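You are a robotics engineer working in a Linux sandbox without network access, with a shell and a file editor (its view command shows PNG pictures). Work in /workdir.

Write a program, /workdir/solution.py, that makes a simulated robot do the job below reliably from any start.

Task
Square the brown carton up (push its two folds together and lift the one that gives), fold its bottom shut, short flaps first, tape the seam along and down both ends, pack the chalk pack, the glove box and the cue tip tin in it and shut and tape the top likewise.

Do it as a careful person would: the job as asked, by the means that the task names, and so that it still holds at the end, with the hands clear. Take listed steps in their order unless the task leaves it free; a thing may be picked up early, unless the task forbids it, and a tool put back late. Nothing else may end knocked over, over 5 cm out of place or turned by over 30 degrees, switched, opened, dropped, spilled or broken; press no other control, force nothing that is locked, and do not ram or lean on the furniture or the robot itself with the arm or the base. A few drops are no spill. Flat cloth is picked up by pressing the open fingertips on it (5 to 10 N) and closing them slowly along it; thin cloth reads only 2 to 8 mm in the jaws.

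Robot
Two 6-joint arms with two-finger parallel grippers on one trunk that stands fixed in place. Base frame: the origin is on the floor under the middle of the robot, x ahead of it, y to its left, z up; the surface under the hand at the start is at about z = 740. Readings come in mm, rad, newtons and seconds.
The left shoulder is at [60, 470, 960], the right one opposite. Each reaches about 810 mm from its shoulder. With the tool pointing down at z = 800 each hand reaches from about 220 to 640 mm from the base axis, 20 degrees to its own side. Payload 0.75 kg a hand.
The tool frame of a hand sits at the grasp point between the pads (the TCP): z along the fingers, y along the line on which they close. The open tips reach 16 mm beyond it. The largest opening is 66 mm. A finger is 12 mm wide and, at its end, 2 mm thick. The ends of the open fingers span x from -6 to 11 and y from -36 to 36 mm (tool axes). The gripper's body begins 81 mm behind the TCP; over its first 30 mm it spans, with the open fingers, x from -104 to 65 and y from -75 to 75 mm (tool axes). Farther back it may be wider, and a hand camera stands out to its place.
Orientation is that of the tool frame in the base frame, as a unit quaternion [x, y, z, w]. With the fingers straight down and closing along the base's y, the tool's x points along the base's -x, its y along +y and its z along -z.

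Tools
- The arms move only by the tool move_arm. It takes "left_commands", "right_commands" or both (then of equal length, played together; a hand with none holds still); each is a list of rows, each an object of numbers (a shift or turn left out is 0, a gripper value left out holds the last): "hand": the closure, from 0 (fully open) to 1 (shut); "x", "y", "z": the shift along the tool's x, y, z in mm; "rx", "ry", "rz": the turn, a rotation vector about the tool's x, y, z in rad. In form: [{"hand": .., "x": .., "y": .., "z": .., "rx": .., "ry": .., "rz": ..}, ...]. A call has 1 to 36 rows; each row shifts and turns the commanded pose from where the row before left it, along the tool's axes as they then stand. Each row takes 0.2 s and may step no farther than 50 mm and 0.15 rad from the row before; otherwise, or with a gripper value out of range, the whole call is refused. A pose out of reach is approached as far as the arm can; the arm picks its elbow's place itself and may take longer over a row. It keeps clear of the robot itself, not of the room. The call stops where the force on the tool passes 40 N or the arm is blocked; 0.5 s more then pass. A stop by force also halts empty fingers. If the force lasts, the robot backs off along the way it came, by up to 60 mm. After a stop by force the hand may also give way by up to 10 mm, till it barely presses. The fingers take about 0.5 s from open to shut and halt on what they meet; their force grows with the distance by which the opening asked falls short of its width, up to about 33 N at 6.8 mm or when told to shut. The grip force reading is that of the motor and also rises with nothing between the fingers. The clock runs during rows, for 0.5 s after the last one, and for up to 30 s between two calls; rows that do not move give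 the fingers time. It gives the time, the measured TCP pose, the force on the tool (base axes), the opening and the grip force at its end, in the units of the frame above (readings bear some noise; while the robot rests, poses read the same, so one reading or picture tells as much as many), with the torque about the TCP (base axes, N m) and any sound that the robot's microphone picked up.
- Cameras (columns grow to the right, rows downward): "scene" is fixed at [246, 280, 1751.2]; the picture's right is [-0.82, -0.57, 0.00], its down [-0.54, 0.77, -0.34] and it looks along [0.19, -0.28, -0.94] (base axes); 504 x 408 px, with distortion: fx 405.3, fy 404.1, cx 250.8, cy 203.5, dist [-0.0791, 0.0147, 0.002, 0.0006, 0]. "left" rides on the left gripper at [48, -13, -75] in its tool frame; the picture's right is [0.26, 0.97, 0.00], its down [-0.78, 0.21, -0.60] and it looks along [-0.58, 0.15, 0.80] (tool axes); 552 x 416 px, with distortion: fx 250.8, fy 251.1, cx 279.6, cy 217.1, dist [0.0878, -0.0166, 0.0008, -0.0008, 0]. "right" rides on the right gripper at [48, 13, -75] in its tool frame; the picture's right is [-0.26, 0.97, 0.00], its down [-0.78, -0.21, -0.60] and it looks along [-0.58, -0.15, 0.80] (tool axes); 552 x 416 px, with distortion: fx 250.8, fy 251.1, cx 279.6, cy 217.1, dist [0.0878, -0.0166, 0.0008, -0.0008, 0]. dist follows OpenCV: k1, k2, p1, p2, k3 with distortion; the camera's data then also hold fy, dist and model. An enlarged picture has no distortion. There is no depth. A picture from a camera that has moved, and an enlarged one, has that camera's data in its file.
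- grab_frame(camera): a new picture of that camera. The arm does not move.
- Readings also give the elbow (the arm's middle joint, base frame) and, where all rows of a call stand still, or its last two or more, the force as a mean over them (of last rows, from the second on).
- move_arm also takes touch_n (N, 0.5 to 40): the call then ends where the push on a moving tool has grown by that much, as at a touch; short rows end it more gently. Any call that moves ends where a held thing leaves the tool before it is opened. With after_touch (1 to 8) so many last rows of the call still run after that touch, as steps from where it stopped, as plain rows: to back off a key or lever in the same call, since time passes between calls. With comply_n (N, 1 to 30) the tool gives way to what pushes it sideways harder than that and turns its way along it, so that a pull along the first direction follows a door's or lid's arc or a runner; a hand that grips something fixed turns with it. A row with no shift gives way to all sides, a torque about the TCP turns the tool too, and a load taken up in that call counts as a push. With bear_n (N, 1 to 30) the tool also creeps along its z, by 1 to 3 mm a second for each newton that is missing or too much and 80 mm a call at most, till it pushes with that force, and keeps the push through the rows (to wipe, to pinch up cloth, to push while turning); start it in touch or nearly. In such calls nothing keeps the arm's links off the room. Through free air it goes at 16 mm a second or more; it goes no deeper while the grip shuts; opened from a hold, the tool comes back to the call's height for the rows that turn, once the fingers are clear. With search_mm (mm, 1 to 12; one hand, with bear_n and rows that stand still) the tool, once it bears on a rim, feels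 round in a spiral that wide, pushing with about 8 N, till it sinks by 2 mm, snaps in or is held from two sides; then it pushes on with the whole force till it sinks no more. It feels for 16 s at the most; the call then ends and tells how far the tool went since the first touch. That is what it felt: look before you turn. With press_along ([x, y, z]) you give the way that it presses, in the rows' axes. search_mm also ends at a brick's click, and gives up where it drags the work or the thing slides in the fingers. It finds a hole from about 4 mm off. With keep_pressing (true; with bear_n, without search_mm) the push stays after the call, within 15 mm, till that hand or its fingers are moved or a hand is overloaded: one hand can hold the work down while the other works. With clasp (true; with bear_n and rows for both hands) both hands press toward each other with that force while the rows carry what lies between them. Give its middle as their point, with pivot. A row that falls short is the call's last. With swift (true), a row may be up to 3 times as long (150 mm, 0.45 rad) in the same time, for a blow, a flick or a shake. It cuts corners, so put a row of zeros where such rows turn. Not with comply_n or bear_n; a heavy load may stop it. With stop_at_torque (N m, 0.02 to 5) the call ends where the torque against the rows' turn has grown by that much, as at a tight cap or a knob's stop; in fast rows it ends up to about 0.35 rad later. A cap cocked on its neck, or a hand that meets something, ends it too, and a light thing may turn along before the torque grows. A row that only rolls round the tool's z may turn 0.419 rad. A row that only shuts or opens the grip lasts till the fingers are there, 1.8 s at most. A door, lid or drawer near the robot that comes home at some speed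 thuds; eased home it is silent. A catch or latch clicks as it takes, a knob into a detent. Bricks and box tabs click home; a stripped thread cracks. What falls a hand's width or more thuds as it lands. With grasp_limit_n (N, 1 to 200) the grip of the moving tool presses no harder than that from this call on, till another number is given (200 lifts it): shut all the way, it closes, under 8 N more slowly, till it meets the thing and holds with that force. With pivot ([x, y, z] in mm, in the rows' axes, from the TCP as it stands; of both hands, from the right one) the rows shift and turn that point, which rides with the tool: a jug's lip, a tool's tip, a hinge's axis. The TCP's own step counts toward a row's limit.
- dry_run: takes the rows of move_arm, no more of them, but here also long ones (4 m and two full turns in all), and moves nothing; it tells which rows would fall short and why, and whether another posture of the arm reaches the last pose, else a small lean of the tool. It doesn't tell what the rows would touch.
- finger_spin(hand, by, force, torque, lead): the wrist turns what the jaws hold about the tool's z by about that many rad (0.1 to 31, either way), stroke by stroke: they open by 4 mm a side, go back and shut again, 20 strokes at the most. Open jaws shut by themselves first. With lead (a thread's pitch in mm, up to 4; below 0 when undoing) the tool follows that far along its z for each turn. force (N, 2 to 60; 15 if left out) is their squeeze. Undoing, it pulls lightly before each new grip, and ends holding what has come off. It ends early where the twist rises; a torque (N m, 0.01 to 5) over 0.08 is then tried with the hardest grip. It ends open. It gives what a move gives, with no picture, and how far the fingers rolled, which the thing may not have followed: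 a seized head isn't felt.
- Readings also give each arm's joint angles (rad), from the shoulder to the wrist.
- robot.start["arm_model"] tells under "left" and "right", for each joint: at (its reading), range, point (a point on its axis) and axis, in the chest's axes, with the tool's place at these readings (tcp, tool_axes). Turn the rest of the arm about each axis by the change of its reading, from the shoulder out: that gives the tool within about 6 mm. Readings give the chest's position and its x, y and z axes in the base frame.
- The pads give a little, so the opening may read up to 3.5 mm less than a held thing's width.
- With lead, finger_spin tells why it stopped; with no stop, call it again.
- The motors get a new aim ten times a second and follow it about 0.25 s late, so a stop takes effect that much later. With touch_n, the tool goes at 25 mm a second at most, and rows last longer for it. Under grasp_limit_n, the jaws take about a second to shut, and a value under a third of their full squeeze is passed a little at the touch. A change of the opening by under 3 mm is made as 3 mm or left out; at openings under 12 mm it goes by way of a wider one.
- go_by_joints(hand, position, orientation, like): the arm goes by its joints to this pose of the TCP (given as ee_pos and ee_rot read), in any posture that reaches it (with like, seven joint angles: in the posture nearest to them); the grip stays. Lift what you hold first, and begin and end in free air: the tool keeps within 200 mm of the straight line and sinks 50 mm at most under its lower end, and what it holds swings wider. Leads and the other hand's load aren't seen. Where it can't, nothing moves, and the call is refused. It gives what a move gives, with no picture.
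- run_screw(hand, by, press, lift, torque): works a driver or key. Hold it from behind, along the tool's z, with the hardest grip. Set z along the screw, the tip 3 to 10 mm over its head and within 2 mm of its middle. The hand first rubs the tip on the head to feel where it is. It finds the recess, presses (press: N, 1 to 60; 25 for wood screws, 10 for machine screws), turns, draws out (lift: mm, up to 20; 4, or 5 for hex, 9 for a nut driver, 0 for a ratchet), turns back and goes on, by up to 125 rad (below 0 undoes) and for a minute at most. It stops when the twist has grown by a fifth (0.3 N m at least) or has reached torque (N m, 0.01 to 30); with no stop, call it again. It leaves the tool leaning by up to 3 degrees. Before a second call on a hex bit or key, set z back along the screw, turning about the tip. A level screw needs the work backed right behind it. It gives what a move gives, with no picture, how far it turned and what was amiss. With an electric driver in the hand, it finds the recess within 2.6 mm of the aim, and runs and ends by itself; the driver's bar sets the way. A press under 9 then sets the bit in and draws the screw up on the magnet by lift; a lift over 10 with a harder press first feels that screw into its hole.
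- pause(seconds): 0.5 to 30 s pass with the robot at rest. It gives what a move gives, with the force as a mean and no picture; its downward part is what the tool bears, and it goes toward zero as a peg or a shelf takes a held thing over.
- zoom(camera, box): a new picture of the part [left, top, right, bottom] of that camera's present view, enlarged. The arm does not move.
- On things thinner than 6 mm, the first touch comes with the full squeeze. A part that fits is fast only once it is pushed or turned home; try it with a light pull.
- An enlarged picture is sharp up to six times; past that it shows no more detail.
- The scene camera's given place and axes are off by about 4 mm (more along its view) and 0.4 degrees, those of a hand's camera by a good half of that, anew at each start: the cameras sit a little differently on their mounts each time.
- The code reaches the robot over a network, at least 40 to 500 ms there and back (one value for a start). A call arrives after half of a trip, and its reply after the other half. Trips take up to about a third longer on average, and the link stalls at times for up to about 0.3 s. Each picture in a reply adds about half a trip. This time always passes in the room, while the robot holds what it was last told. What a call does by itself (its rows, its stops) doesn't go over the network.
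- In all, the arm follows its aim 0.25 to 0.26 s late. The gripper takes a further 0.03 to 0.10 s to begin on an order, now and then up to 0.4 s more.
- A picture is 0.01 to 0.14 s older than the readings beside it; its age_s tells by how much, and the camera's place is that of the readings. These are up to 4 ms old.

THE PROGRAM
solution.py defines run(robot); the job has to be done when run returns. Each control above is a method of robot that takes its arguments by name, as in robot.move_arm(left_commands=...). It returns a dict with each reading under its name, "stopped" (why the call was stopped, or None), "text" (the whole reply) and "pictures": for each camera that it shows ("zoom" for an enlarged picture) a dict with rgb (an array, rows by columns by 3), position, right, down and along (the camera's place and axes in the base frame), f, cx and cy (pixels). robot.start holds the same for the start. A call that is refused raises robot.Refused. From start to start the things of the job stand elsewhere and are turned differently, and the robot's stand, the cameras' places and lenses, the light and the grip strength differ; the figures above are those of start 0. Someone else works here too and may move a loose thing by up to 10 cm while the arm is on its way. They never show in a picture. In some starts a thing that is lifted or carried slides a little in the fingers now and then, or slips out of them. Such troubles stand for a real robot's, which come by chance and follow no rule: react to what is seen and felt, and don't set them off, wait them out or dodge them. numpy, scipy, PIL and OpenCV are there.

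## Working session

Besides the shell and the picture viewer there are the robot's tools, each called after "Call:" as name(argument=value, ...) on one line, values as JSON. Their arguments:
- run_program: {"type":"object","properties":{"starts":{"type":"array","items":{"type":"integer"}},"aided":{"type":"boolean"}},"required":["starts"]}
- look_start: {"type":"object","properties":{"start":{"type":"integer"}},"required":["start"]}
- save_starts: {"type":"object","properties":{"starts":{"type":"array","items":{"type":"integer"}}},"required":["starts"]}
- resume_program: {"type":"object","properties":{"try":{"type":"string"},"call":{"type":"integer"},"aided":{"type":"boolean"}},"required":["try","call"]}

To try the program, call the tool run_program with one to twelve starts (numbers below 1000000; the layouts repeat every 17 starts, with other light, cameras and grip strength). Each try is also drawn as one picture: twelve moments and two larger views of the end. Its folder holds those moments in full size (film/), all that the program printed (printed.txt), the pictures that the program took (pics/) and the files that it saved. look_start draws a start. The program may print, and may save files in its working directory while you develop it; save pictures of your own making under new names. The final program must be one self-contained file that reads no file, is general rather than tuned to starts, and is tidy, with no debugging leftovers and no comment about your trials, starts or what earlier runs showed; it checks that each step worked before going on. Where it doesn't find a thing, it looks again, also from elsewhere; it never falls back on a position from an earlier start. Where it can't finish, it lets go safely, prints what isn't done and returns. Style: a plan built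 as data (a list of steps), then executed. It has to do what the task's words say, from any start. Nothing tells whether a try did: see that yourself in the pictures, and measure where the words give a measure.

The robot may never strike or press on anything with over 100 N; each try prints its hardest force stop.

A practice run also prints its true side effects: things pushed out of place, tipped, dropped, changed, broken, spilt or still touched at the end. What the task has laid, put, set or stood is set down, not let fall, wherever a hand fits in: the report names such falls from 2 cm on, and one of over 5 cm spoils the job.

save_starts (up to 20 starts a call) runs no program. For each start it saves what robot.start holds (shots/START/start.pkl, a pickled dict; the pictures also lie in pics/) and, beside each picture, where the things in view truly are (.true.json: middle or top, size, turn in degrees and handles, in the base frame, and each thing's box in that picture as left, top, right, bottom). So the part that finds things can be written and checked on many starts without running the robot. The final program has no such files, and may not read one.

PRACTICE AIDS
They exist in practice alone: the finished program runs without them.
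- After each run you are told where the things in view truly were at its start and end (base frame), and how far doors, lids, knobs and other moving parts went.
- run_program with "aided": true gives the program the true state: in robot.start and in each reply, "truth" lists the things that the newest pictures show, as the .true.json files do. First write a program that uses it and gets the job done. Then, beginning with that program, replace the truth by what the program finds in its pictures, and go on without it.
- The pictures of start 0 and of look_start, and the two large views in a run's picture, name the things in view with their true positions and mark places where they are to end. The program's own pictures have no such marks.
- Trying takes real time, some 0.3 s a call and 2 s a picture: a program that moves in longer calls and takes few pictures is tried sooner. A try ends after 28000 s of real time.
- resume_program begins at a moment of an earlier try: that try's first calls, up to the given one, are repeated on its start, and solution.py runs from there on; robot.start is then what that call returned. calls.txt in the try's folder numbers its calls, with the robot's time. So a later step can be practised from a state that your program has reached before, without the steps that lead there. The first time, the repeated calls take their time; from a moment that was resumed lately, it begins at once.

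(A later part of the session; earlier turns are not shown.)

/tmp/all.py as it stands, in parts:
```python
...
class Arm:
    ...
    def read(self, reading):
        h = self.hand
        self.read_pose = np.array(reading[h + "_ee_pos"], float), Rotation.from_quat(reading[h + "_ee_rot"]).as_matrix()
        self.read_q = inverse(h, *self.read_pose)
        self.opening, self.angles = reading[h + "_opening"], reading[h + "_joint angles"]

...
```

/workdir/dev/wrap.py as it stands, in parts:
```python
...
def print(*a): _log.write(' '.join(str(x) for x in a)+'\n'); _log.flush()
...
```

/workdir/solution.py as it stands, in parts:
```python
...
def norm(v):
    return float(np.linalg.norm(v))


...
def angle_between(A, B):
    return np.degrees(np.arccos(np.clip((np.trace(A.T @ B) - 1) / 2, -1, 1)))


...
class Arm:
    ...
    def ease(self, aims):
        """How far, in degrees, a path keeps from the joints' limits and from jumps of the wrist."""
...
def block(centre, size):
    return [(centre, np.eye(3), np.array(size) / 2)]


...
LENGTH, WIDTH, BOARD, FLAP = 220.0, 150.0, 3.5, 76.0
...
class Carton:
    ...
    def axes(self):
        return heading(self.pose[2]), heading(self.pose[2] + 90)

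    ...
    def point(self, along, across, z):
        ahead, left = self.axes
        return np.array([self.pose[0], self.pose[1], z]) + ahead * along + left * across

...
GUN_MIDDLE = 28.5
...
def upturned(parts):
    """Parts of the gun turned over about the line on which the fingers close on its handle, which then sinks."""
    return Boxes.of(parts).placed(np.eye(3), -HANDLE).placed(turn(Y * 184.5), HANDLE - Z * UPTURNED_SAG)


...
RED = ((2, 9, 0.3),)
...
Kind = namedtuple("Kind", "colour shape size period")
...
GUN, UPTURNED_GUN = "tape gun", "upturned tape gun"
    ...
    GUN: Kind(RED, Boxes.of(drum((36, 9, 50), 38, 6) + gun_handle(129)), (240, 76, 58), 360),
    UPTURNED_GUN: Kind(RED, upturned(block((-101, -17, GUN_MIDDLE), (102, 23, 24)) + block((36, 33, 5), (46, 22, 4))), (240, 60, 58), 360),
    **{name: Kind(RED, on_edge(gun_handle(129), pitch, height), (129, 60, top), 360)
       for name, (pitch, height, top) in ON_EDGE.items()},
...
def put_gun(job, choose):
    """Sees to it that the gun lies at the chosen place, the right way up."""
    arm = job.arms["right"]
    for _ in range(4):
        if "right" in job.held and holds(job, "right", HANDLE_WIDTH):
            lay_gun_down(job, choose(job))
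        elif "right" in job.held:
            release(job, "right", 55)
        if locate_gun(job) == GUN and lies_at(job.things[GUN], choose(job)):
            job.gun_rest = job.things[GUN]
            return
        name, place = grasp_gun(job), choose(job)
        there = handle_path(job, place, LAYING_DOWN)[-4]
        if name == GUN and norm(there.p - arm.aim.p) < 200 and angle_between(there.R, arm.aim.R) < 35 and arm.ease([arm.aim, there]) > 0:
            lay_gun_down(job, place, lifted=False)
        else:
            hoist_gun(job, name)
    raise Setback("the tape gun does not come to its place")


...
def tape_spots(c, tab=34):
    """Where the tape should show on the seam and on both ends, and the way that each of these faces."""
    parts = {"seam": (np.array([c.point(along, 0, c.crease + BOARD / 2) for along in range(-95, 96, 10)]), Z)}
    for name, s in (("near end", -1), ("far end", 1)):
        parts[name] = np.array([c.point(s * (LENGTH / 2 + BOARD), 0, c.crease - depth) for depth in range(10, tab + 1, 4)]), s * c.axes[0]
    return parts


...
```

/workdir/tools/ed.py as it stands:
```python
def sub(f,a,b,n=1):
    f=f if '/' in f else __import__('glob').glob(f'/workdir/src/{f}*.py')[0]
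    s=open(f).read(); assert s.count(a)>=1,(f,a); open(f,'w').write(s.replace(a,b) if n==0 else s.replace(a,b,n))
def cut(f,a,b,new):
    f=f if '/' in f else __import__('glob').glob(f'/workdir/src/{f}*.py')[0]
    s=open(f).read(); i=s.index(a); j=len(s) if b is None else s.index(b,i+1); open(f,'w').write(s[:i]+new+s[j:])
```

```bash
cd /workdir; cat src/p6_carton.py; cat src/p*.py > /tmp/all.py; python3 -m pyflakes /tmp/all.py 2>&1 | head; awk '{ if (length($0)>135) print FILENAME": "FNR": "length($0) }' src/p*.py; python3 - <<'E'
import ast,re
s=open('/tmp/all.py').read(); t=ast.parse(s)
names=set()
for n in ast.walk(t):
    if isinstance(n,(ast.FunctionDef,ast.ClassDef)): names.add(n.name)
for n in t.body:
    if isinstance(n,ast.Assign):
        for x in ast.walk(n.targets[0]):
            if isinstance(x,ast.Name): names.add(x.id)
    if isinstance(n,(ast.Import,ast.ImportFrom)):
        for a in n.names: names.add(a.asname or a.name)
print([n for n in names if len(re.findall(r'\b'+n+r'\b',s))<2])
E
```

```text
# ---------------------------------------------------------------- squaring and turning the carton

FOLDING_POSE = np.array([410.0, -30, 90])
TAPING_POSE = {INVERTED: np.array([362.0, -126, -2]), UPRIGHT: np.array([372.0, -120, 5])}

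# The carton's skew, the fingers' lean and opening, their push sideways and down.
BENDING_PAST_SQUARE = ((98, -10, 24, 3, 14), (100, -10, 35, 3, 14), (102, -10, 46, 3, 13), (112, 8, 46, 1.5, 10),
                       (124, 18, 46, 0.5, 7), (135, 20, 46, 0, 6))
BACK_TO_SQUARE = ((120, 20, 46, 0, 3), (105, 20, 46, 0, 2), (92, 20, 46, 0, 0))


def both(poses):
    """Turns a list of {hand: aim} into {hand: list of aims}."""
    return {hand: [pose[hand] for pose in poses] for hand in poses[0]}


def stopper(c, across, height, lean=24, push=ZERO):
    """The left fingertips, which stop the fold that stays on the table."""
    ahead, left = c.axes
    stretch = np.interp(norm(c.point(0, LENGTH / 2, 960) - shoulder("left")), [500, 560, 680], [-14, 0, 20])
    R = turn(-left * stretch) @ frame(leaning(-left, lean), -ahead)
    return Aim(c.point(0, across, TABLE + height), R, push, 1, np.array([0, -2, 16.0]))


def lifter(c, skew, push=ZERO):
    """The right fingers, a little apart: the lower tip meets the flat fold, later the corner nests between both."""
    ahead, left = c.axes
    lean, opening = np.interp(skew, [20, 85], [25, 40]), 24
    top = opening * min(1 / cos(lean), cos(lean) + sin(lean) * cos(skew) / sin(max(skew, 1)))
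    nested = np.clip((skew - 20) / 50, 0, 1)
    at = np.array([2, opening / 2 - top * cos(lean), 16 - top * sin(lean) * nested])
    fold = c.point(0, -LENGTH / 2 - WIDTH * cos(skew), TABLE + BOARD + WIDTH * sin(skew))
    outside = (Z - left * (1 + cos(skew))) * BOARD * nested
    return Aim(fold + outside, frame(leaning(left, lean), -ahead), push, closure_for(opening), at)


def presser(c, skew, lean, opening, side, down):
    """The right hand's upper fingertip on the uppermost wall, the other clear of the corner, which would pinch it."""
    ahead, left = c.axes
    p = c.point(0, 22 - LENGTH / 2 - WIDTH * cos(skew), TABLE + 2 * BOARD + WIDTH * sin(skew))
    return Aim(p, frame(leaning(left, lean), -ahead), left * side - Z * down, closure_for(opening), np.array([2, opening / 2, 16]))


def squeeze(c, skew, rise=0.0, effort=1.0):
    """Both hands pushing the folds together along the carton's diagonal."""
    left = c.axes[1]
    line = unit(stopper(c, 110, BOARD).p - lifter(c, skew).p) * np.interp(skew, [10, 20, 45, 70], [15, 12, 7, 5]) * effort
    return {"left": stopper(c, 110, 0, 24 + skew / 5, -left * (line @ left) * min(1, (100 - skew) / 30) - Z),
            "right": lifter(c, skew, line - Z * np.interp(skew, [45, 88], [0, 11])).but(Z * rise)}


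def spare_span(job):
    """How much farther apart the two hands are than they should be."""
    left, right = job.arms.values()
    return norm(left.aim.p + left.error() - right.aim.p - right.error()) - norm(left.aim.p - right.aim.p)


def pop_open(job, height):
    """Pushes the folds together, the free one at the seam between its two layers, and lifts it; True if it gives."""
    c = job.approach_carton(lambda c: {"left": stopper(c, 122, 60), "right": lifter(c, c.skew).but(Z * 55 - c.axes[1] * 15)})
    left, arm = c.axes[1], job.arms["right"]
    aim, rise = lifter(c, c.skew).but(-left * 9), 0.0
    if c.skew < 10:
        job.move((12, 4), 1, left=stopper(c, 120, 0), right=[aim, replace(aim, p=aim.p * [1, 1, 0] + Z * TABLE, push=-Z * 3)])
        wanted = arm.aim.p[2] + arm.error()[2] + height + WIDTH * (sin(c.skew) - sin(2))
        rise = wanted - aim.p[2]
        for near in (3, 6):
            job.move(3, 1, left=stopper(c, 118 - near, 0, push=-Z), right=aim.but(left * near + Z * rise))
            rise += wanted - arm.aim.p[2] - arm.error()[2]
    else:
        job.move(12, left=stopper(c, 120, 0), right=aim)
    job.move(4, 1, **both([squeeze(c, c.skew, rise, 0.2), squeeze(c, c.skew, rise)]))
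    path = [squeeze(c, skew, rise) for skew in (c.skew, 6, 10, 15, 20, 30, 40) if skew >= c.skew]
    if spare_span(job) > -15:
        job.move(9, 1, **both(path))
        if abs(spare_span(job)) < 12:
            return True
        job.move(12, **both(path[::-1] + [squeeze(c, c.skew, rise, 0.1)]))
    job.withdraw()
    return False


def clear_work_area(job):
    make_ready(job, ITEMS)
    put_gun(job, gun_aside)


def square(job):
    """Opens the flat carton and bends it past square, so that it springs back to square."""
    if abs(job.locate_carton().skew - 90) < 5:
        return
    if gun_room(job, job.things[GUN]) < GUN_ROOM / 2 or any(in_the_way(job, name, job.things[name]) for name in ITEMS):
        clear_work_area(job)
    if not any(pop_open(job, height) for height in (8, 10, 6.5, 9)):
        raise Setback("the fold does not give")
    c = job.carton
    left = c.axes[1]
    job.move(9, **both([squeeze(c, skew) for skew in (50, 60, 70, 80, 88) if skew > min(c.skew, 85)]))
    job.move(25, left=[stopper(c, 125, 40, 40), stopper(c, 170, 150, 30), stopper(c, 220, 200, 20)])
    job.move(10, right=[lifter(c, 96, left * 3.5 - Z * 14)] + [presser(c, *stage) for stage in BENDING_PAST_SQUARE])
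    job.wait(12)
    job.move((15, 15, 10, 25), right=[presser(c, *stage) for stage in BACK_TO_SQUARE] + [backed(presser(c, 90, 20, 46, 0, 0), 90)])
    job.carton = replace(c, skew=90.0)
    if abs(job.locate_carton().skew - 90) > 5:
        raise Setback(f"the carton stands at {job.carton.skew:.0f} degrees")


@dataclass
class Tumble:
    """A turn of the carton, clasped between the two left fingertips and the shut right ones."""
    start: np.ndarray
    end: np.ndarray
    half: float
    above: float
    roll: float
    angle: float
    tilts: tuple
    height: object

    def hands(self, t, gap=0.0, push=0.0, lift=0.0):
        x, y, yaw = self.start + (self.end - self.start) * t
        swivel = turn(Z * yaw)
        R = swivel @ turn(Y * self.angle * t)
        middle = np.array([x, y, TABLE + self.height(t) + lift])
        tilt = np.interp(t, np.linspace(0, 1, len(self.tilts)), self.tilts)
        return {hand: Aim(middle + R @ [0, s * (self.half + gap), self.above],
                          R @ turn(Y * self.roll) @ turn(X * s * tilt) @ frame(-s * Y, -Z),
                          -s * push * R[:, 1], 0.1 if hand == "left" else 1, Z * 16) for hand, s in SIDE.items()}

    def hovers(self):
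        return self.hands(0, 45, lift=50)

    def perform(self, job, push=10):
        job.move((25, 8, 8), **both([self.hands(0, 22), self.hands(0), self.hands(0, push=push)]))
        job.move(20, **both([self.hands(t, push=push, lift=12) for t in np.linspace(0, 1, int(abs(self.angle) / 7) + 2)]))
        job.move((5, 8, 10, 35), **both([self.hands(1, push=push, lift=-2), self.hands(1, lift=-2), self.hands(1, 25),
                                         self.hands(1, 70, lift=60)]))


def onto_its_top(c):
    return Tumble(c.pose, FOLDING_POSE - [0, 0, 90], LENGTH / 2 + BOARD, 15, 10, 90, (12, 6, 0),
                  lambda t: 127 * sin(90 * t) + 78.5 * cos(90 * t))


def onto_its_bottom(c):
    return Tumble(np.array([*c.pose[:2], wrap(c.pose[2], 180)]), PACKING_POSE, WIDTH / 2 + BOARD, 0, 180, -180, (4, 7, 8, 8, 10, 17),
                  lambda t: max(114 * sin(180 * t) + depth * cos(180 * t) for depth in (MIDDLE[INVERTED], -MIDDLE[UPRIGHT])))


def tumble(job, plan, result):
    """Clasps the carton between both hands and turns it over into the stance of `result`."""
    job.locate_carton()
    before = job.approach_carton(lambda c: plan(c).hovers())
    plan(before).perform(job)
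    try:
        job.carton = result
        if job.locate_carton().stance == UPRIGHT and shows_taped_seam(job, replace(before, pose=job.carton.pose)):
            raise Setback("the carton has not turned over")
    except Setback:
        job.carton = before
        raise


def stands_at(c, pose, tolerance):
    return norm(c.pose[:2] - pose[:2]) < tolerance and abs(wrap(c.pose[2] - pose[2], 180)) < tolerance / 3


def carry(job, pose, tolerance):
    """Lifts the standing carton over to a pose by its long walls, unless it is near enough."""
    def plan(c):
        return Tumble(facing(c, X).pose, pose, WIDTH / 2 + BOARD, 5, 0, 0, (14,), lambda t: MIDDLE[c.stance])

    for _ in range(3):
        job.carton = facing(job.locate_carton(), X)
        if stands_at(job.carton, pose, tolerance):
            return
        plan(job.approach_carton(lambda c: plan(c).hovers())).perform(job)
        job.carton = replace(job.carton, pose=pose)
    raise Setback("the carton does not come to its place")


def swing_path(c, pose, side, sense, lean):
    """The aims of a hand that pinches a long flap (side -1 or 1) and draws the carton round to a pose."""
    angle = c.flaps[1 + side]
    path = []
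    for t in np.linspace(0, 1, int(abs(pose[2] - c.pose[2]) / 7) + 2):
        now = replace(c, pose=c.pose + (pose - c.pose) * t)
        ahead, left = now.axes
        up = Z * cos(angle) - left * side * sin(angle)
        path.append(Aim(now.point(0, side * (WIDTH + BOARD) / 2, c.crease) + up * 57,
                        frame(ahead * sin(lean) - up * cos(lean), ahead * sense)))
    return path


def best_swing(job, c, pose):
    """The hand, the carton's pose at the end and the path of the easiest swing."""
    targets = [np.array([*pose[:2], pose[2] + half]) for half in range(-720, 721, 180) if abs(pose[2] + half - c.pose[2]) < 130]

    def rated(hand, target, side, sense, lean):
        path = swing_path(c, target, side, sense, lean)
        ease = job.arms[hand].ease([backed(path[0], 55)] + path + [backed(path[-1], 55)])
        return min(ease, 10) - abs(target[2] - c.pose[2]) / 100 - abs(lean) / 20, hand, target, path

    options = (rated(*option) for option in product(SIDE, targets, (1, -1), (1, -1), (0, 22, -22)))
    return max(options, key=lambda option: option[0])[1:]


def swing(job, pose, tolerance):
    """Draws the standing carton round to a pose by one of its long flaps, unless it is near enough."""
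    for _ in range(4):
        c = job.locate_carton()
        if stands_at(c, pose, tolerance):
            return

        def hovers(c):
            hand, _, path = best_swing(job, c, pose)
            return {hand: backed(path[0], 55).but(grip=0.3)}

        hand, target, path = best_swing(job, job.approach_carton(hovers), pose)
        job.move(15, **{hand: path[0]})
        job.grip(hand, 1, 3, grasp_limit_n=200)
        job.move(12, **{hand: [aim.but(Z * 2) for aim in path[1:]]})
        job.grip(hand, 0.3, 3)
        job.move(20, **{hand: backed(path[-1], 55)})
        job.carton = replace(job.carton, pose=target)
    raise Setback("the carton does not come round")


# ---------------------------------------------------------------- flaps

def facing(c, direction):
    """The same carton with its heading reversed, if need be, so that it runs along a direction."""
    if c.axes[0] @ direction > 0:
        return c
    return replace(c, pose=np.array([*c.pose[:2], wrap(c.pose[2] + 180)]), flaps=c.flaps[2:] + c.flaps[:2])


def on_flap(crease, out, angle, radius, off):
    """A point off a flap's outer face, and that face's normal."""
    normal = out * cos(angle) + Z * sin(angle)
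    return crease + radius * (Z * cos(angle) - out * sin(angle)) + normal * (BOARD / 2 + off), normal


def short_flap_tips(c, angles, radius=45, off=0, effort=1):
    ahead, left = c.axes
    aims = {}
    for (hand, s), angle in zip(SIDE.items(), np.broadcast_to(angles, 2)):
        out = ahead * s
        p, normal = on_flap(c.point(s * (LENGTH + BOARD) / 2, -3, c.crease - LONG_CREASE + SHORT_CREASE), out, angle, radius, off)
        R = frame(leaning(-out, np.interp(angle, [0, 90, 140], [50, 25, 1])), -out) @ turn(Z * 55 * s)
        push = -normal * effort * np.interp(angle, [0, 50, 130, 155], [0, 3, 4.5, 7])
        aims[hand] = Aim(p, R, push, 1, np.array([np.interp(angle, [0, 60], [5, -5]), 0, 16]))
    return aims


def fold_short_flaps(job, farthest):
    """Bends both short flaps far into the carton, so that they spring back to level."""
    swing(job, FOLDING_POSE, 25)
    job.carton = facing(job.carton, Y)

    def start(c):
        return np.minimum([c.flaps[1], c.flaps[3]], 60) - 5

    c = job.approach_carton(lambda c: short_flap_tips(c, start(c), 55, 40))
    job.move(12, **both([short_flap_tips(c, angles) for angles in np.linspace(start(c), farthest, 14)]))
    job.wait(5)
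    job.move((15,) * 5 + (30,), **both([short_flap_tips(c, angle, effort=(angle - 80) / 100) for angle in np.linspace(145, 80, 5)]
                                       + [short_flap_tips(c, 45, 110, 60, 0)]))
    job.carton = replace(c, flaps=(c.flaps[0], 88, c.flaps[2], 88))
    if min(job.locate_carton().flaps[1::2]) < 68:
        raise Setback("a short flap still stands up")


def long_flap_tips(c, angles, radius=55, off=0, effort=1):
    aims = {}
    for (hand, s), angle in zip(SIDE.items(), np.broadcast_to(angles, 2)):
        out = c.axes[1] * s
        p, normal = on_flap(c.point(0, s * (WIDTH + BOARD) / 2, c.crease), out, angle, radius, off)
        R = frame(leaning(-out, np.interp(angle, [-30, 0, 90], [68, 63, 50])), -out)
        push = -normal * effort * np.interp(angle, [-30, 0, 50, 80, 92], [0, 1, 4, 6, 9])
        aims[hand] = Aim(p, R, push, 0.5, np.array([np.interp(angle, [0, 40], [5, -5]), 0, 16]))
    return aims


def fold_long_flaps(job):
    """Presses both long flaps down flat, so that they stay well over and one hand can shut them."""
    swing(job, TAPING_POSE[job.carton.stance], 12)
    job.carton = facing(job.carton, X)

    def start(c):
        return np.array([c.flaps[2], c.flaps[0]]) - 5

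    c = job.approach_carton(lambda c: long_flap_tips(c, start(c), 80, 45))
    first = np.linspace(start(c), max(start(c).max(), 10), 4)
    job.move(10, **both([long_flap_tips(c, angles) for angles in [*first, *np.linspace(first[-1], 92, 10)]]))
    job.wait(8)
    job.move((15, 15, 15, 30), **both([long_flap_tips(c, angle, effort=(angle - 50) / 60) for angle in (80, 65, 50)]
                                      + [long_flap_tips(c, 50, 70, 60, 0)]))
    job.carton = replace(c, flaps=(50, 88, 50, 88))
    if min(job.locate_carton().flaps[0::2]) < 44:
        raise Setback("a long flap springs back too far")


def spreading_tips(c, angle, lift=0.0):
    aims = {}
    for hand, s in SIDE.items():
        out = c.axes[1] * s
        p, normal = on_flap(c.point(0, s * (WIDTH + BOARD) / 2, c.crease), out, angle, 50, -BOARD)
        push = normal * np.interp(angle, [-60, -20, 0], [5, 3, 0])
        aims[hand] = Aim(p + Z * lift, frame(leaning(-out, 20), -out), push, 1, np.array([-6, 0, 14.0]))
    return aims


def spread_long_flaps(job):
    """Bends the long flaps outwards to make room for the hand."""
    swing(job, PACKING_POSE, 25)
    job.carton = facing(job.carton, X)
    c = job.approach_carton(lambda c: spreading_tips(c, 16, 70))
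    job.move((15, 8), **both([spreading_tips(c, angle) for angle in np.linspace(16, -64, 9)]))
    job.wait(5)
    job.move((12, 12, 25), **both([spreading_tips(c, -30), spreading_tips(c, -5), spreading_tips(c, -5, 80)]))
    job.carton = replace(c, flaps=(-30, c.flaps[1], -30, c.flaps[3]))
    if max(job.locate_carton().flaps[0::2]) > -14:
        raise Setback("a long flap does not stay spread")
python3.13: No module named pyflakes
src/p2_see.py: 179: 139
src/p7_tape.py: 251: 137
src/p7_tape.py: 376: 138
['run']
```

```bash
cd /workdir; python3 - <<'E'
exec(open('tools/ed.py').read())
sub('p2','''    UPTURNED_GUN: Kind(RED, upturned(block((-101, -17, GUN_MIDDLE), (102, 23, 24)) + block((36, 33, 5), (46, 22, 4))), (240, 60, 58), 360),''',
'''    UPTURNED_GUN: Kind(RED, upturned(block((-101, -17, GUN_MIDDLE), (102, 23, 24)) + block((36, 33, 5), (46, 22, 4))),
                       (240, 60, 58), 360),''')
sub('p7','''        if name == GUN and norm(there.p - arm.aim.p) < 200 and angle_between(there.R, arm.aim.R) < 35 and arm.ease([arm.aim, there]) > 0:''',
'''        near = norm(there.p - arm.aim.p) < 200 and angle_between(there.R, arm.aim.R) < 35
        if name == GUN and near and arm.ease([arm.aim, there]) > 0:''')
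sub('p7','''        parts[name] = np.array([c.point(s * (LENGTH / 2 + BOARD), 0, c.crease - depth) for depth in range(10, tab + 1, 4)]), s * c.axes[0]''',
'''        spots = [c.point(s * (LENGTH / 2 + BOARD), 0, c.crease - depth) for depth in range(10, tab + 1, 4)]
        parts[name] = np.array(spots), s * c.axes[0]''')
E
cat src/p*.py > solution.py; python3 -c "
import runpy; m=runpy.run_path('solution.py'); print(len(m['PLAN']), 'steps')"; cp solution.py final_v1.py
```

```text
19 steps
```

Call:
run_program(starts=[116,117,118,119,120,121,122,123,124,125,126,127], aided=false)

```text
start 116: the program ran to its end; ended at 1105 s after 546 calls; force stops 0; side effects: none; picture: runs/116_start116/film.png
truly, at the start (base frame, mm): brown carton middle [352.0, -79.0, 742.0], turned -67.0 degrees; chalk pack middle [353.0, 232.0, 753.0], turned -168.0 degrees; brown carton inside top [310.0, -96.0, 818.0], turned -67.0 degrees; glove box middle [481.0, 130.0, 756.0], turned 114.0 degrees; cue tip tin middle [527.0, -5.0, 752.0], turned 6.0 degrees; brown carton left wall middle [338.0, -47.0, 748.0], turned to 2.0 degrees (shut 90.0, open 0.0); brown carton left bottom flap middle [260.0, -79.0, 748.0], turned to 0.0 degrees (shut 90.0, open 0.0); brown carton front bottom flap middle [269.0, -113.0, 742.0], turned to 0.0 degrees (shut 90.0, open 0.0); brown carton back wall middle [409.0, -218.0, 751.0], turned to 178.0 degrees (shut 90.0, open 0.0); brown carton left top flap middle [416.0, -14.0, 748.0], turned to 0.0 degrees (shut 90.0, open 0.0); brown carton front top flap middle [434.0, -45.0, 742.0], turned to 0.0 degrees (shut 90.0, open 0.0); brown carton back bottom flap middle [327.0, -252.0, 751.0], turned to 0.0 degrees (shut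 90.0, open 0.0); brown carton back top flap middle [491.0, -183.0, 751.0], turned to 0.0 degrees (shut 90.0, open 0.0)
truly, at the end (base frame, mm): brown carton middle [370.0, -40.0, 792.0], turned 5.0 degrees; brown carton back top flap middle [386.0, -154.0, 843.0], turned to 90.2 degrees (shut 90.0, open 0.0); brown carton left top flap middle [306.0, -120.0, 839.0], turned to 90.0 degrees (shut 90.0, open 0.0); brown carton front top flap middle [373.0, -78.0, 843.0], turned to 90.3 degrees (shut 90.0, open 0.0); brown carton back wall middle [389.0, -192.0, 792.0], turned to 92.6 degrees (shut 90.0, open 0.0); brown carton right top flap middle [453.0, -111.0, 839.0], turned to 90.2 degrees (shut 90.0, open 0.0); brown carton left wall middle [268.0, -125.0, 792.0], turned to 87.4 degrees (shut 90.0, open 0.0); brown carton right wall middle [491.0, -106.0, 792.0], turned to 87.4 degrees (shut 90.0, open 0.0)
truly, parts that move: brown carton left wall turns from 90 (shut) to 0 (open) degrees: 2 at the start, 2 to 135 on the way, 87.4 at the end; brown carton left bottom flap turns from 90 (shut) to 0 (open) degrees: 0 at the start, 0 to 149.6 on the way, 89.7 at the end; brown carton front bottom flap turns from 90 (shut) to 0 (open) degrees: 0 at the start, -1.8 to 90.3 on the way, 90 at the end; brown carton back wall turns from 90 (shut) to 0 (open) degrees: 178 at the start, 45 to 178 on the way, 92.6 at the end; brown carton left top flap turns from 90 (shut) to 0 (open) degrees: 0 at the start, 0 to 150.4 on the way, 90 at the end; brown carton front top flap turns from 90 (shut) to 0 (open) degrees: 0 at the start, -54.7 to 90.3 on the way, 90.3 at the end; brown carton back bottom flap turns from 90 (shut) to 0 (open) degrees: 0 at the start, -2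 to 90.3 on the way, 90 at the end; brown carton back top flap turns from 90 (shut) to 0 (open) degrees: 0 at the start, -52.2 to 90.3 on the way, 90.2 at the end
Setback while trying to learn how the arms and cameras are misread: the right camera saw too little of the carton
The carton is packed and taped.

start 117: the program ran to its end; ended at 848 s after 486 calls; force stops 0; side effects: none; picture: runs/116_start117/film.png
truly, at the start (base frame, mm): brown carton middle [455.0, -55.0, 742.0], turned -90.0 degrees; chalk pack middle [643.0, 159.0, 753.0], turned -134.0 degrees; brown carton inside top [410.0, -55.0, 818.0], turned -90.0 degrees; glove box middle [472.0, 116.0, 756.0], turned -47.0 degrees; cue tip tin middle [387.0, 232.0, 752.0], turned -81.0 degrees; brown carton front bottom flap middle [366.0, -55.0, 742.0], turned to 0.0 degrees (shut 90.0, open 0.0); brown carton back bottom flap middle [366.0, -205.0, 751.0], turned to 0.0 degrees (shut 90.0, open 0.0); brown carton left bottom flap middle [370.0, -20.0, 748.0], turned to 0.0 degrees (shut 90.0, open 0.0); brown carton back wall middle [455.0, -205.0, 751.0], turned to 178.0 degrees (shut 90.0, open 0.0); brown carton left wall middle [455.0, -20.0, 748.0], turned to 2.0 degrees (shut 90.0, open 0.0); brown carton front top flap middle [544.0, -55.0, 742.0], turned to 0.0 degrees (shut 90.0, open 0.0); brown carton left top flap middle [540.0, -20.0, 748.0], turned to 0.0 degrees (shut 90.0, open 0.0); brown carton back top flap middle [544.0, -205.0, 751.0], turned to 0.0 degrees (shut 90.0, open 0.0); red tape gun middle [484.0, -463.0, 769.0], turned 5.0 degrees
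truly, at the end (base frame, mm): brown carton middle [393.0, -182.0, 792.0], turned -173.0 degrees; brown carton front top flap middle [389.0, -144.0, 843.0], turned to 90.3 degrees (shut 90.0, open 0.0); brown carton right top flap middle [308.0, -113.0, 839.0], turned to 90.1 degrees (shut 90.0, open 0.0); brown carton back top flap middle [373.0, -68.0, 843.0], turned to 90.3 degrees (shut 90.0, open 0.0); brown carton left top flap middle [454.0, -99.0, 839.0], turned to 90.3 degrees (shut 90.0, open 0.0); brown carton right wall middle [270.0, -119.0, 792.0], turned to 87.4 degrees (shut 90.0, open 0.0); brown carton back wall middle [369.0, -30.0, 792.0], turned to 92.6 degrees (shut 90.0, open 0.0); brown carton left wall middle [492.0, -93.0, 792.0], turned to 87.4 degrees (shut 90.0, open 0.0)
truly, parts that move: brown carton front bottom flap turns from 90 (shut) to 0 (open) degrees: 0 at the start, -1.8 to 90.3 on the way, 90 at the end; brown carton back bottom flap turns from 90 (shut) to 0 (open) degrees: 0 at the start, 0 to 90.3 on the way, 90 at the end; brown carton left bottom flap turns from 90 (shut) to 0 (open) degrees: 0 at the start, 0 to 149.9 on the way, 89.7 at the end; brown carton back wall turns from 90 (shut) to 0 (open) degrees: 178 at the start, 45 to 178 on the way, 92.6 at the end; brown carton left wall turns from 90 (shut) to 0 (open) degrees: 2 at the start, 2 to 135 on the way, 87.4 at the end; brown carton front top flap turns from 90 (shut) to 0 (open) degrees: 0 at the start, -45.2 to 90.3 on the way, 90.3 at the end; brown carton left top flap turns from 90 (shut) to 0 (open) degrees: 0 at the start, 0 to 150.7 on the way, 90.3 at the end; brown carton back top flap turns from 90 (shut) to 0 (open) degrees: 0 at the start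, -49.2 to 90.3 on the way, 90.3 at the end
The carton is packed and taped.

start 118: the program ran to its end; ended at 939 s after 499 calls; force stops 0; side effects: none; picture: runs/116_start118/film.png
truly, at the start (base frame, mm): brown carton middle [413.0, -84.0, 742.0], turned -66.0 degrees; chalk pack middle [685.0, 148.0, 753.0], turned 124.0 degrees; brown carton inside top [372.0, -102.0, 818.0], turned -66.0 degrees; glove box middle [522.0, 268.0, 756.0], turned -144.0 degrees; cue tip tin middle [439.0, 147.0, 752.0], turned 125.0 degrees; brown carton left bottom flap middle [321.0, -86.0, 748.0], turned to 0.0 degrees (shut 90.0, open 0.0); brown carton front bottom flap middle [331.0, -120.0, 742.0], turned to 0.0 degrees (shut 90.0, open 0.0); brown carton left wall middle [399.0, -52.0, 748.0], turned to 2.0 degrees (shut 90.0, open 0.0); brown carton back bottom flap middle [391.0, -257.0, 751.0], turned to 0.0 degrees (shut 90.0, open 0.0); brown carton back wall middle [473.0, -221.0, 751.0], turned to 178.0 degrees (shut 90.0, open 0.0); brown carton left top flap middle [476.0, -18.0, 748.0], turned to 0.0 degrees (shut 90.0, open 0.0); brown carton front top flap middle [494.0, -48.0, 742.0], turned to 0.0 degrees (shut 90.0, open 0.0); brown carton right bottom flap middle [409.0, -288.0, 744.0], turned to -0.0 degrees (shut 90.0, open 0.0); brown carton right wall middle [487.0, -254.0, 744.0], turned to 2.0 degrees (shut 90.0, open 0.0); brown carton back top flap middle [554.0, -186.0, 751.0], turned to 0.0 degrees (shut 90.0, open 0.0); brown carton right top flap middle [564.0, -220.0, 744.0], turned to -0.0 degrees (shut 90.0, open 0.0)
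truly, at the end (base frame, mm): brown carton middle [361.0, -36.0, 792.0], turned 6.0 degrees; brown carton back top flap middle [379.0, -150.0, 843.0], turned to 90.2 degrees (shut 90.0, open 0.0); brown carton left top flap middle [299.0, -119.0, 839.0], turned to 90.0 degrees (shut 90.0, open 0.0); brown carton front top flap middle [365.0, -74.0, 843.0], turned to 90.3 degrees (shut 90.0, open 0.0); brown carton back wall middle [383.0, -188.0, 792.0], turned to 92.6 degrees (shut 90.0, open 0.0); brown carton right top flap middle [446.0, -106.0, 839.0], turned to 90.2 degrees (shut 90.0, open 0.0); brown carton left wall middle [261.0, -124.0, 792.0], turned to 87.4 degrees (shut 90.0, open 0.0); brown carton back bottom flap middle [379.0, -150.0, 742.0], turned to 90.0 degrees (shut 90.0, open 0.0); brown carton right wall middle [483.0, -101.0, 792.0], turned to 87.4 degrees (shut 90.0, open 0.0)
truly, parts that move: brown carton left bottom flap turns from 90 (shut) to 0 (open) degrees: 0 at the start, 0 to 150.2 on the way, 89.7 at the end; brown carton front bottom flap turns from 90 (shut) to 0 (open) degrees: 0 at the start, -1.8 to 90.3 on the way, 90 at the end; brown carton left wall turns from 90 (shut) to 0 (open) degrees: 2 at the start, 2 to 135 on the way, 87.4 at the end; brown carton back bottom flap turns from 90 (shut) to 0 (open) degrees: 0 at the start, 0 to 90.3 on the way, 90 at the end; brown carton back wall turns from 90 (shut) to 0 (open) degrees: 178 at the start, 45 to 178 on the way, 92.6 at the end; brown carton left top flap turns from 90 (shut) to 0 (open) degrees: 0 at the start, -0.2 to 150.8 on the way, 90 at the end; brown carton front top flap turns from 90 (shut) to 0 (open) degrees: 0 at the start, -52.3 to 90.3 on the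 way, 90.3 at the end; brown carton right bottom flap turns from 90 (shut) to 0 (open) degrees: -0 at the start, -0 to 150.1 on the way, 89.7 at the end
The carton is packed and taped.

start 119: the program ran to its end; ended at 826 s after 477 calls; force stops 0; side effects: none; picture: runs/116_start119/film.png
truly, at the start (base frame, mm): brown carton middle [453.0, -30.0, 742.0], turned -91.0 degrees; chalk pack middle [568.0, 332.0, 753.0], turned 122.0 degrees; brown carton inside top [408.0, -29.0, 818.0], turned -91.0 degrees; glove box middle [475.0, 191.0, 756.0], turned 31.0 degrees; cue tip tin middle [331.0, 147.0, 752.0], turned -173.0 degrees; brown carton back bottom flap middle [361.0, -178.0, 751.0], turned to 0.0 degrees (shut 90.0, open 0.0); brown carton front bottom flap middle [364.0, -28.0, 742.0], turned to 0.0 degrees (shut 90.0, open 0.0); brown carton left bottom flap middle [369.0, 7.0, 748.0], turned to 0.0 degrees (shut 90.0, open 0.0); brown carton back wall middle [450.0, -180.0, 751.0], turned to 178.0 degrees (shut 90.0, open 0.0); brown carton left wall middle [454.0, 5.0, 748.0], turned to 2.0 degrees (shut 90.0, open 0.0); brown carton back top flap middle [539.0, -182.0, 751.0], turned to 0.0 degrees (shut 90.0, open 0.0); brown carton front top flap middle [542.0, -32.0, 742.0], turned to 0.0 degrees (shut 90.0, open 0.0); brown carton left top flap middle [539.0, 3.0, 748.0], turned to 0.0 degrees (shut 90.0, open 0.0)
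truly, at the end (base frame, mm): brown carton middle [380.0, -192.0, 792.0], turned -175.0 degrees; brown carton front top flap middle [377.0, -154.0, 843.0], turned to 90.3 degrees (shut 90.0, open 0.0); brown carton right top flap middle [298.0, -121.0, 839.0], turned to 90.0 degrees (shut 90.0, open 0.0); brown carton back top flap middle [365.0, -78.0, 843.0], turned to 90.3 degrees (shut 90.0, open 0.0); brown carton left top flap middle [445.0, -111.0, 839.0], turned to 90.2 degrees (shut 90.0, open 0.0); brown carton right wall middle [260.0, -125.0, 792.0], turned to 87.9 degrees (shut 90.0, open 0.0); brown carton back wall middle [362.0, -40.0, 792.0], turned to 92.1 degrees (shut 90.0, open 0.0); brown carton left wall middle [483.0, -107.0, 792.0], turned to 87.9 degrees (shut 90.0, open 0.0)
truly, parts that move: brown carton back bottom flap turns from 90 (shut) to 0 (open) degrees: 0 at the start, 0 to 90.3 on the way, 90 at the end; brown carton front bottom flap turns from 90 (shut) to 0 (open) degrees: 0 at the start, -1.8 to 90.3 on the way, 90 at the end; brown carton left bottom flap turns from 90 (shut) to 0 (open) degrees: 0 at the start, 0 to 149.8 on the way, 89.7 at the end; brown carton back wall turns from 90 (shut) to 0 (open) degrees: 178 at the start, 45 to 178 on the way, 92.1 at the end; brown carton left wall turns from 90 (shut) to 0 (open) degrees: 2 at the start, 2 to 135 on the way, 87.9 at the end; brown carton back top flap turns from 90 (shut) to 0 (open) degrees: 0 at the start, -51.9 to 90.3 on the way, 90.3 at the end; brown carton front top flap turns from 90 (shut) to 0 (open) degrees: 0 at the start, -50.9 to 90.3 on the way, 90.3 at the end; brown carton left top flap turns from 90 (shut) to 0 (open) degrees: 0 at the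 start, 0 to 150.8 on the way, 90.2 at the end
The carton is packed and taped.

start 120: the program ran to its end; ended at 912 s after 475 calls; force stops 0; side effects: none; picture: runs/116_start120/film.png
truly, at the start (base frame, mm): brown carton middle [384.0, -36.0, 742.0], turned -93.0 degrees; chalk pack middle [556.0, 270.0, 753.0], turned -160.0 degrees; brown carton inside top [340.0, -34.0, 818.0], turned -93.0 degrees; glove box middle [427.0, 231.0, 756.0], turned -108.0 degrees; cue tip tin middle [412.0, 334.0, 752.0], turned -95.0 degrees; brown carton left bottom flap middle [301.0, 3.0, 748.0], turned to 0.0 degrees (shut 90.0, open 0.0); brown carton front bottom flap middle [296.0, -32.0, 742.0], turned to 0.0 degrees (shut 90.0, open 0.0); brown carton back bottom flap middle [289.0, -182.0, 751.0], turned to 0.0 degrees (shut 90.0, open 0.0); brown carton left wall middle [386.0, -1.0, 748.0], turned to 2.0 degrees (shut 90.0, open 0.0); brown carton back wall middle [378.0, -186.0, 751.0], turned to 178.0 degrees (shut 90.0, open 0.0); brown carton left top flap middle [471.0, -5.0, 748.0], turned to 0.0 degrees (shut 90.0, open 0.0); brown carton front top flap middle [473.0, -40.0, 742.0], turned to 0.0 degrees (shut 90.0, open 0.0); brown carton back top flap middle [467.0, -190.0, 751.0], turned to 0.0 degrees (shut 90.0, open 0.0)
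truly, at the end (base frame, mm): brown carton middle [371.0, -40.0, 792.0], turned 5.0 degrees; brown carton back top flap middle [388.0, -154.0, 843.0], turned to 90.2 degrees (shut 90.0, open 0.0); brown carton left top flap middle [307.0, -121.0, 839.0], turned to 90.0 degrees (shut 90.0, open 0.0); brown carton front top flap middle [374.0, -78.0, 843.0], turned to 90.3 degrees (shut 90.0, open 0.0); brown carton back wall middle [391.0, -192.0, 792.0], turned to 92.6 degrees (shut 90.0, open 0.0); brown carton right top flap middle [454.0, -111.0, 839.0], turned to 90.2 degrees (shut 90.0, open 0.0); brown carton left wall middle [269.0, -126.0, 792.0], turned to 87.4 degrees (shut 90.0, open 0.0); brown carton right wall middle [492.0, -106.0, 792.0], turned to 87.4 degrees (shut 90.0, open 0.0)
truly, parts that move: brown carton left bottom flap turns from 90 (shut) to 0 (open) degrees: 0 at the start, 0 to 150.1 on the way, 89.7 at the end; brown carton front bottom flap turns from 90 (shut) to 0 (open) degrees: 0 at the start, -1.6 to 90.3 on the way, 90 at the end; brown carton back bottom flap turns from 90 (shut) to 0 (open) degrees: 0 at the start, -0.2 to 90.3 on the way, 90 at the end; brown carton left wall turns from 90 (shut) to 0 (open) degrees: 2 at the start, 2 to 135 on the way, 87.4 at the end; brown carton back wall turns from 90 (shut) to 0 (open) degrees: 178 at the start, 45 to 178 on the way, 92.6 at the end; brown carton left top flap turns from 90 (shut) to 0 (open) degrees: 0 at the start, 0 to 151 on the way, 90 at the end; brown carton front top flap turns from 90 (shut) to 0 (open) degrees: 0 at the start, -50.3 to 90.3 on the way, 90.3 at the end; brown carton back top flap turns from 90 (shut) to 0 (open) degrees: 0 at the start,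 -46 to 90.3 on the way, 90.2 at the end
Setback while trying to tape the bottom: a move was stopped: stopped in row 8 (right hand): the held thing left the tool; the commanded pose is now the measured one
The carton is packed and taped.

start 121: the program ran to its end; ended at 914 s after 458 calls; force stops 0; side effects: none; picture: runs/116_start121/film.png
truly, at the start (base frame, mm): brown carton middle [438.0, -87.0, 742.0], turned -85.0 degrees; chalk pack middle [570.0, 246.0, 753.0], turned 94.0 degrees; brown carton inside top [394.0, -91.0, 818.0], turned -85.0 degrees; glove box middle [458.0, 222.0, 756.0], turned 12.0 degrees; cue tip tin middle [424.0, 88.0, 752.0], turned 31.0 degrees; brown carton left bottom flap middle [351.0, -60.0, 748.0], turned to 0.0 degrees (shut 90.0, open 0.0); brown carton front bottom flap middle [350.0, -95.0, 742.0], turned to 0.0 degrees (shut 90.0, open 0.0); brown carton left wall middle [435.0, -52.0, 748.0], turned to 2.0 degrees (shut 90.0, open 0.0); brown carton back bottom flap middle [363.0, -245.0, 751.0], turned to 0.0 degrees (shut 90.0, open 0.0); brown carton back wall middle [452.0, -237.0, 751.0], turned to 178.0 degrees (shut 90.0, open 0.0); brown carton left top flap middle [520.0, -45.0, 748.0], turned to 0.0 degrees (shut 90.0, open 0.0); brown carton front top flap middle [527.0, -79.0, 742.0], turned to 0.0 degrees (shut 90.0, open 0.0); brown carton back top flap middle [540.0, -229.0, 751.0], turned to 0.0 degrees (shut 90.0, open 0.0); leaflet middle [772.0, -27.0, 873.0], turned -94.0 degrees
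truly, at the end (base frame, mm): brown carton middle [364.0, -39.0, 792.0], turned 5.0 degrees; brown carton back top flap middle [382.0, -153.0, 843.0], turned to 90.1 degrees (shut 90.0, open 0.0); brown carton left top flap middle [302.0, -120.0, 839.0], turned to 90.0 degrees (shut 90.0, open 0.0); brown carton front top flap middle [368.0, -77.0, 843.0], turned to 90.3 degrees (shut 90.0, open 0.0); brown carton back wall middle [386.0, -191.0, 792.0], turned to 92.6 degrees (shut 90.0, open 0.0); brown carton right top flap middle [449.0, -109.0, 839.0], turned to 90.2 degrees (shut 90.0, open 0.0); brown carton left wall middle [264.0, -126.0, 792.0], turned to 87.4 degrees (shut 90.0, open 0.0); brown carton right wall middle [486.0, -104.0, 792.0], turned to 87.4 degrees (shut 90.0, open 0.0)
truly, parts that move: brown carton left bottom flap turns from 90 (shut) to 0 (open) degrees: 0 at the start, 0 to 150.1 on the way, 89.7 at the end; brown carton front bottom flap turns from 90 (shut) to 0 (open) degrees: 0 at the start, -1.2 to 90.3 on the way, 90 at the end; brown carton left wall turns from 90 (shut) to 0 (open) degrees: 2 at the start, 2 to 135 on the way, 87.4 at the end; brown carton back bottom flap turns from 90 (shut) to 0 (open) degrees: 0 at the start, 0 to 90.3 on the way, 90 at the end; brown carton back wall turns from 90 (shut) to 0 (open) degrees: 178 at the start, 45 to 178 on the way, 92.6 at the end; brown carton left top flap turns from 90 (shut) to 0 (open) degrees: 0 at the start, 0 to 150.9 on the way, 90 at the end; brown carton front top flap turns from 90 (shut) to 0 (open) degrees: 0 at the start, -46.7 to 90.3 on the way, 90.3 at the end; brown carton back top flap turns from 90 (shut) to 0 (open) degrees: 0 at the start, -50.5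 to 90.3 on the way, 90.1 at the end
The carton is packed and taped.

start 122: the program ran to its end; ended at 878 s after 503 calls; force stops 0; side effects: none; picture: runs/116_start122/film.png
truly, at the start (base frame, mm): brown carton middle [405.0, -55.0, 742.0], turned -90.0 degrees; chalk pack middle [589.0, 180.0, 753.0], turned 60.0 degrees; brown carton inside top [360.0, -55.0, 818.0], turned -90.0 degrees; glove box middle [482.0, 286.0, 756.0], turned -53.0 degrees; cue tip tin middle [297.0, 103.0, 752.0], turned 47.0 degrees; brown carton left bottom flap middle [320.0, -20.0, 748.0], turned to 0.0 degrees (shut 90.0, open 0.0); brown carton front bottom flap middle [316.0, -55.0, 742.0], turned to 0.0 degrees (shut 90.0, open 0.0); brown carton left wall middle [405.0, -20.0, 748.0], turned to 2.0 degrees (shut 90.0, open 0.0); brown carton back bottom flap middle [316.0, -205.0, 751.0], turned to 0.0 degrees (shut 90.0, open 0.0); brown carton back wall middle [405.0, -205.0, 751.0], turned to 178.0 degrees (shut 90.0, open 0.0); brown carton left top flap middle [490.0, -20.0, 748.0], turned to 0.0 degrees (shut 90.0, open 0.0); brown carton front top flap middle [494.0, -55.0, 742.0], turned to 0.0 degrees (shut 90.0, open 0.0); brown carton back top flap middle [494.0, -205.0, 751.0], turned to 0.0 degrees (shut 90.0, open 0.0)
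truly, at the end (base frame, mm): brown carton middle [373.0, -43.0, 792.0], turned 5.0 degrees; brown carton back top flap middle [390.0, -158.0, 843.0], turned to 90.3 degrees (shut 90.0, open 0.0); brown carton left top flap middle [310.0, -125.0, 839.0], turned to 90.0 degrees (shut 90.0, open 0.0); brown carton front top flap middle [377.0, -81.0, 843.0], turned to 90.3 degrees (shut 90.0, open 0.0); brown carton back wall middle [394.0, -196.0, 792.0], turned to 92.4 degrees (shut 90.0, open 0.0); brown carton right top flap middle [457.0, -114.0, 839.0], turned to 90.0 degrees (shut 90.0, open 0.0); brown carton left wall middle [272.0, -130.0, 792.0], turned to 87.6 degrees (shut 90.0, open 0.0); brown carton right wall middle [495.0, -109.0, 792.0], turned to 87.6 degrees (shut 90.0, open 0.0)
truly, parts that move: brown carton left bottom flap turns from 90 (shut) to 0 (open) degrees: 0 at the start, 0 to 150.7 on the way, 89.7 at the end; brown carton front bottom flap turns from 90 (shut) to 0 (open) degrees: 0 at the start, -1.2 to 90.3 on the way, 90 at the end; brown carton left wall turns from 90 (shut) to 0 (open) degrees: 2 at the start, 2 to 135 on the way, 87.6 at the end; brown carton back bottom flap turns from 90 (shut) to 0 (open) degrees: 0 at the start, 0 to 90.3 on the way, 90 at the end; brown carton back wall turns from 90 (shut) to 0 (open) degrees: 178 at the start, 45 to 178 on the way, 92.4 at the end; brown carton left top flap turns from 90 (shut) to 0 (open) degrees: 0 at the start, 0 to 150.6 on the way, 90 at the end; brown carton front top flap turns from 90 (shut) to 0 (open) degrees: 0 at the start, -47.3 to 90.3 on the way, 90.3 at the end; brown carton back top flap turns from 90 (shut) to 0 (open) degrees: 0 at the start, -44.1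 to 90.3 on the way, 90.3 at the end
The carton is packed and taped.

start 123: the program ran to its end; ended at 1278 s after 567 calls; force stops 0; side effects: none; picture: runs/116_start123/film.png
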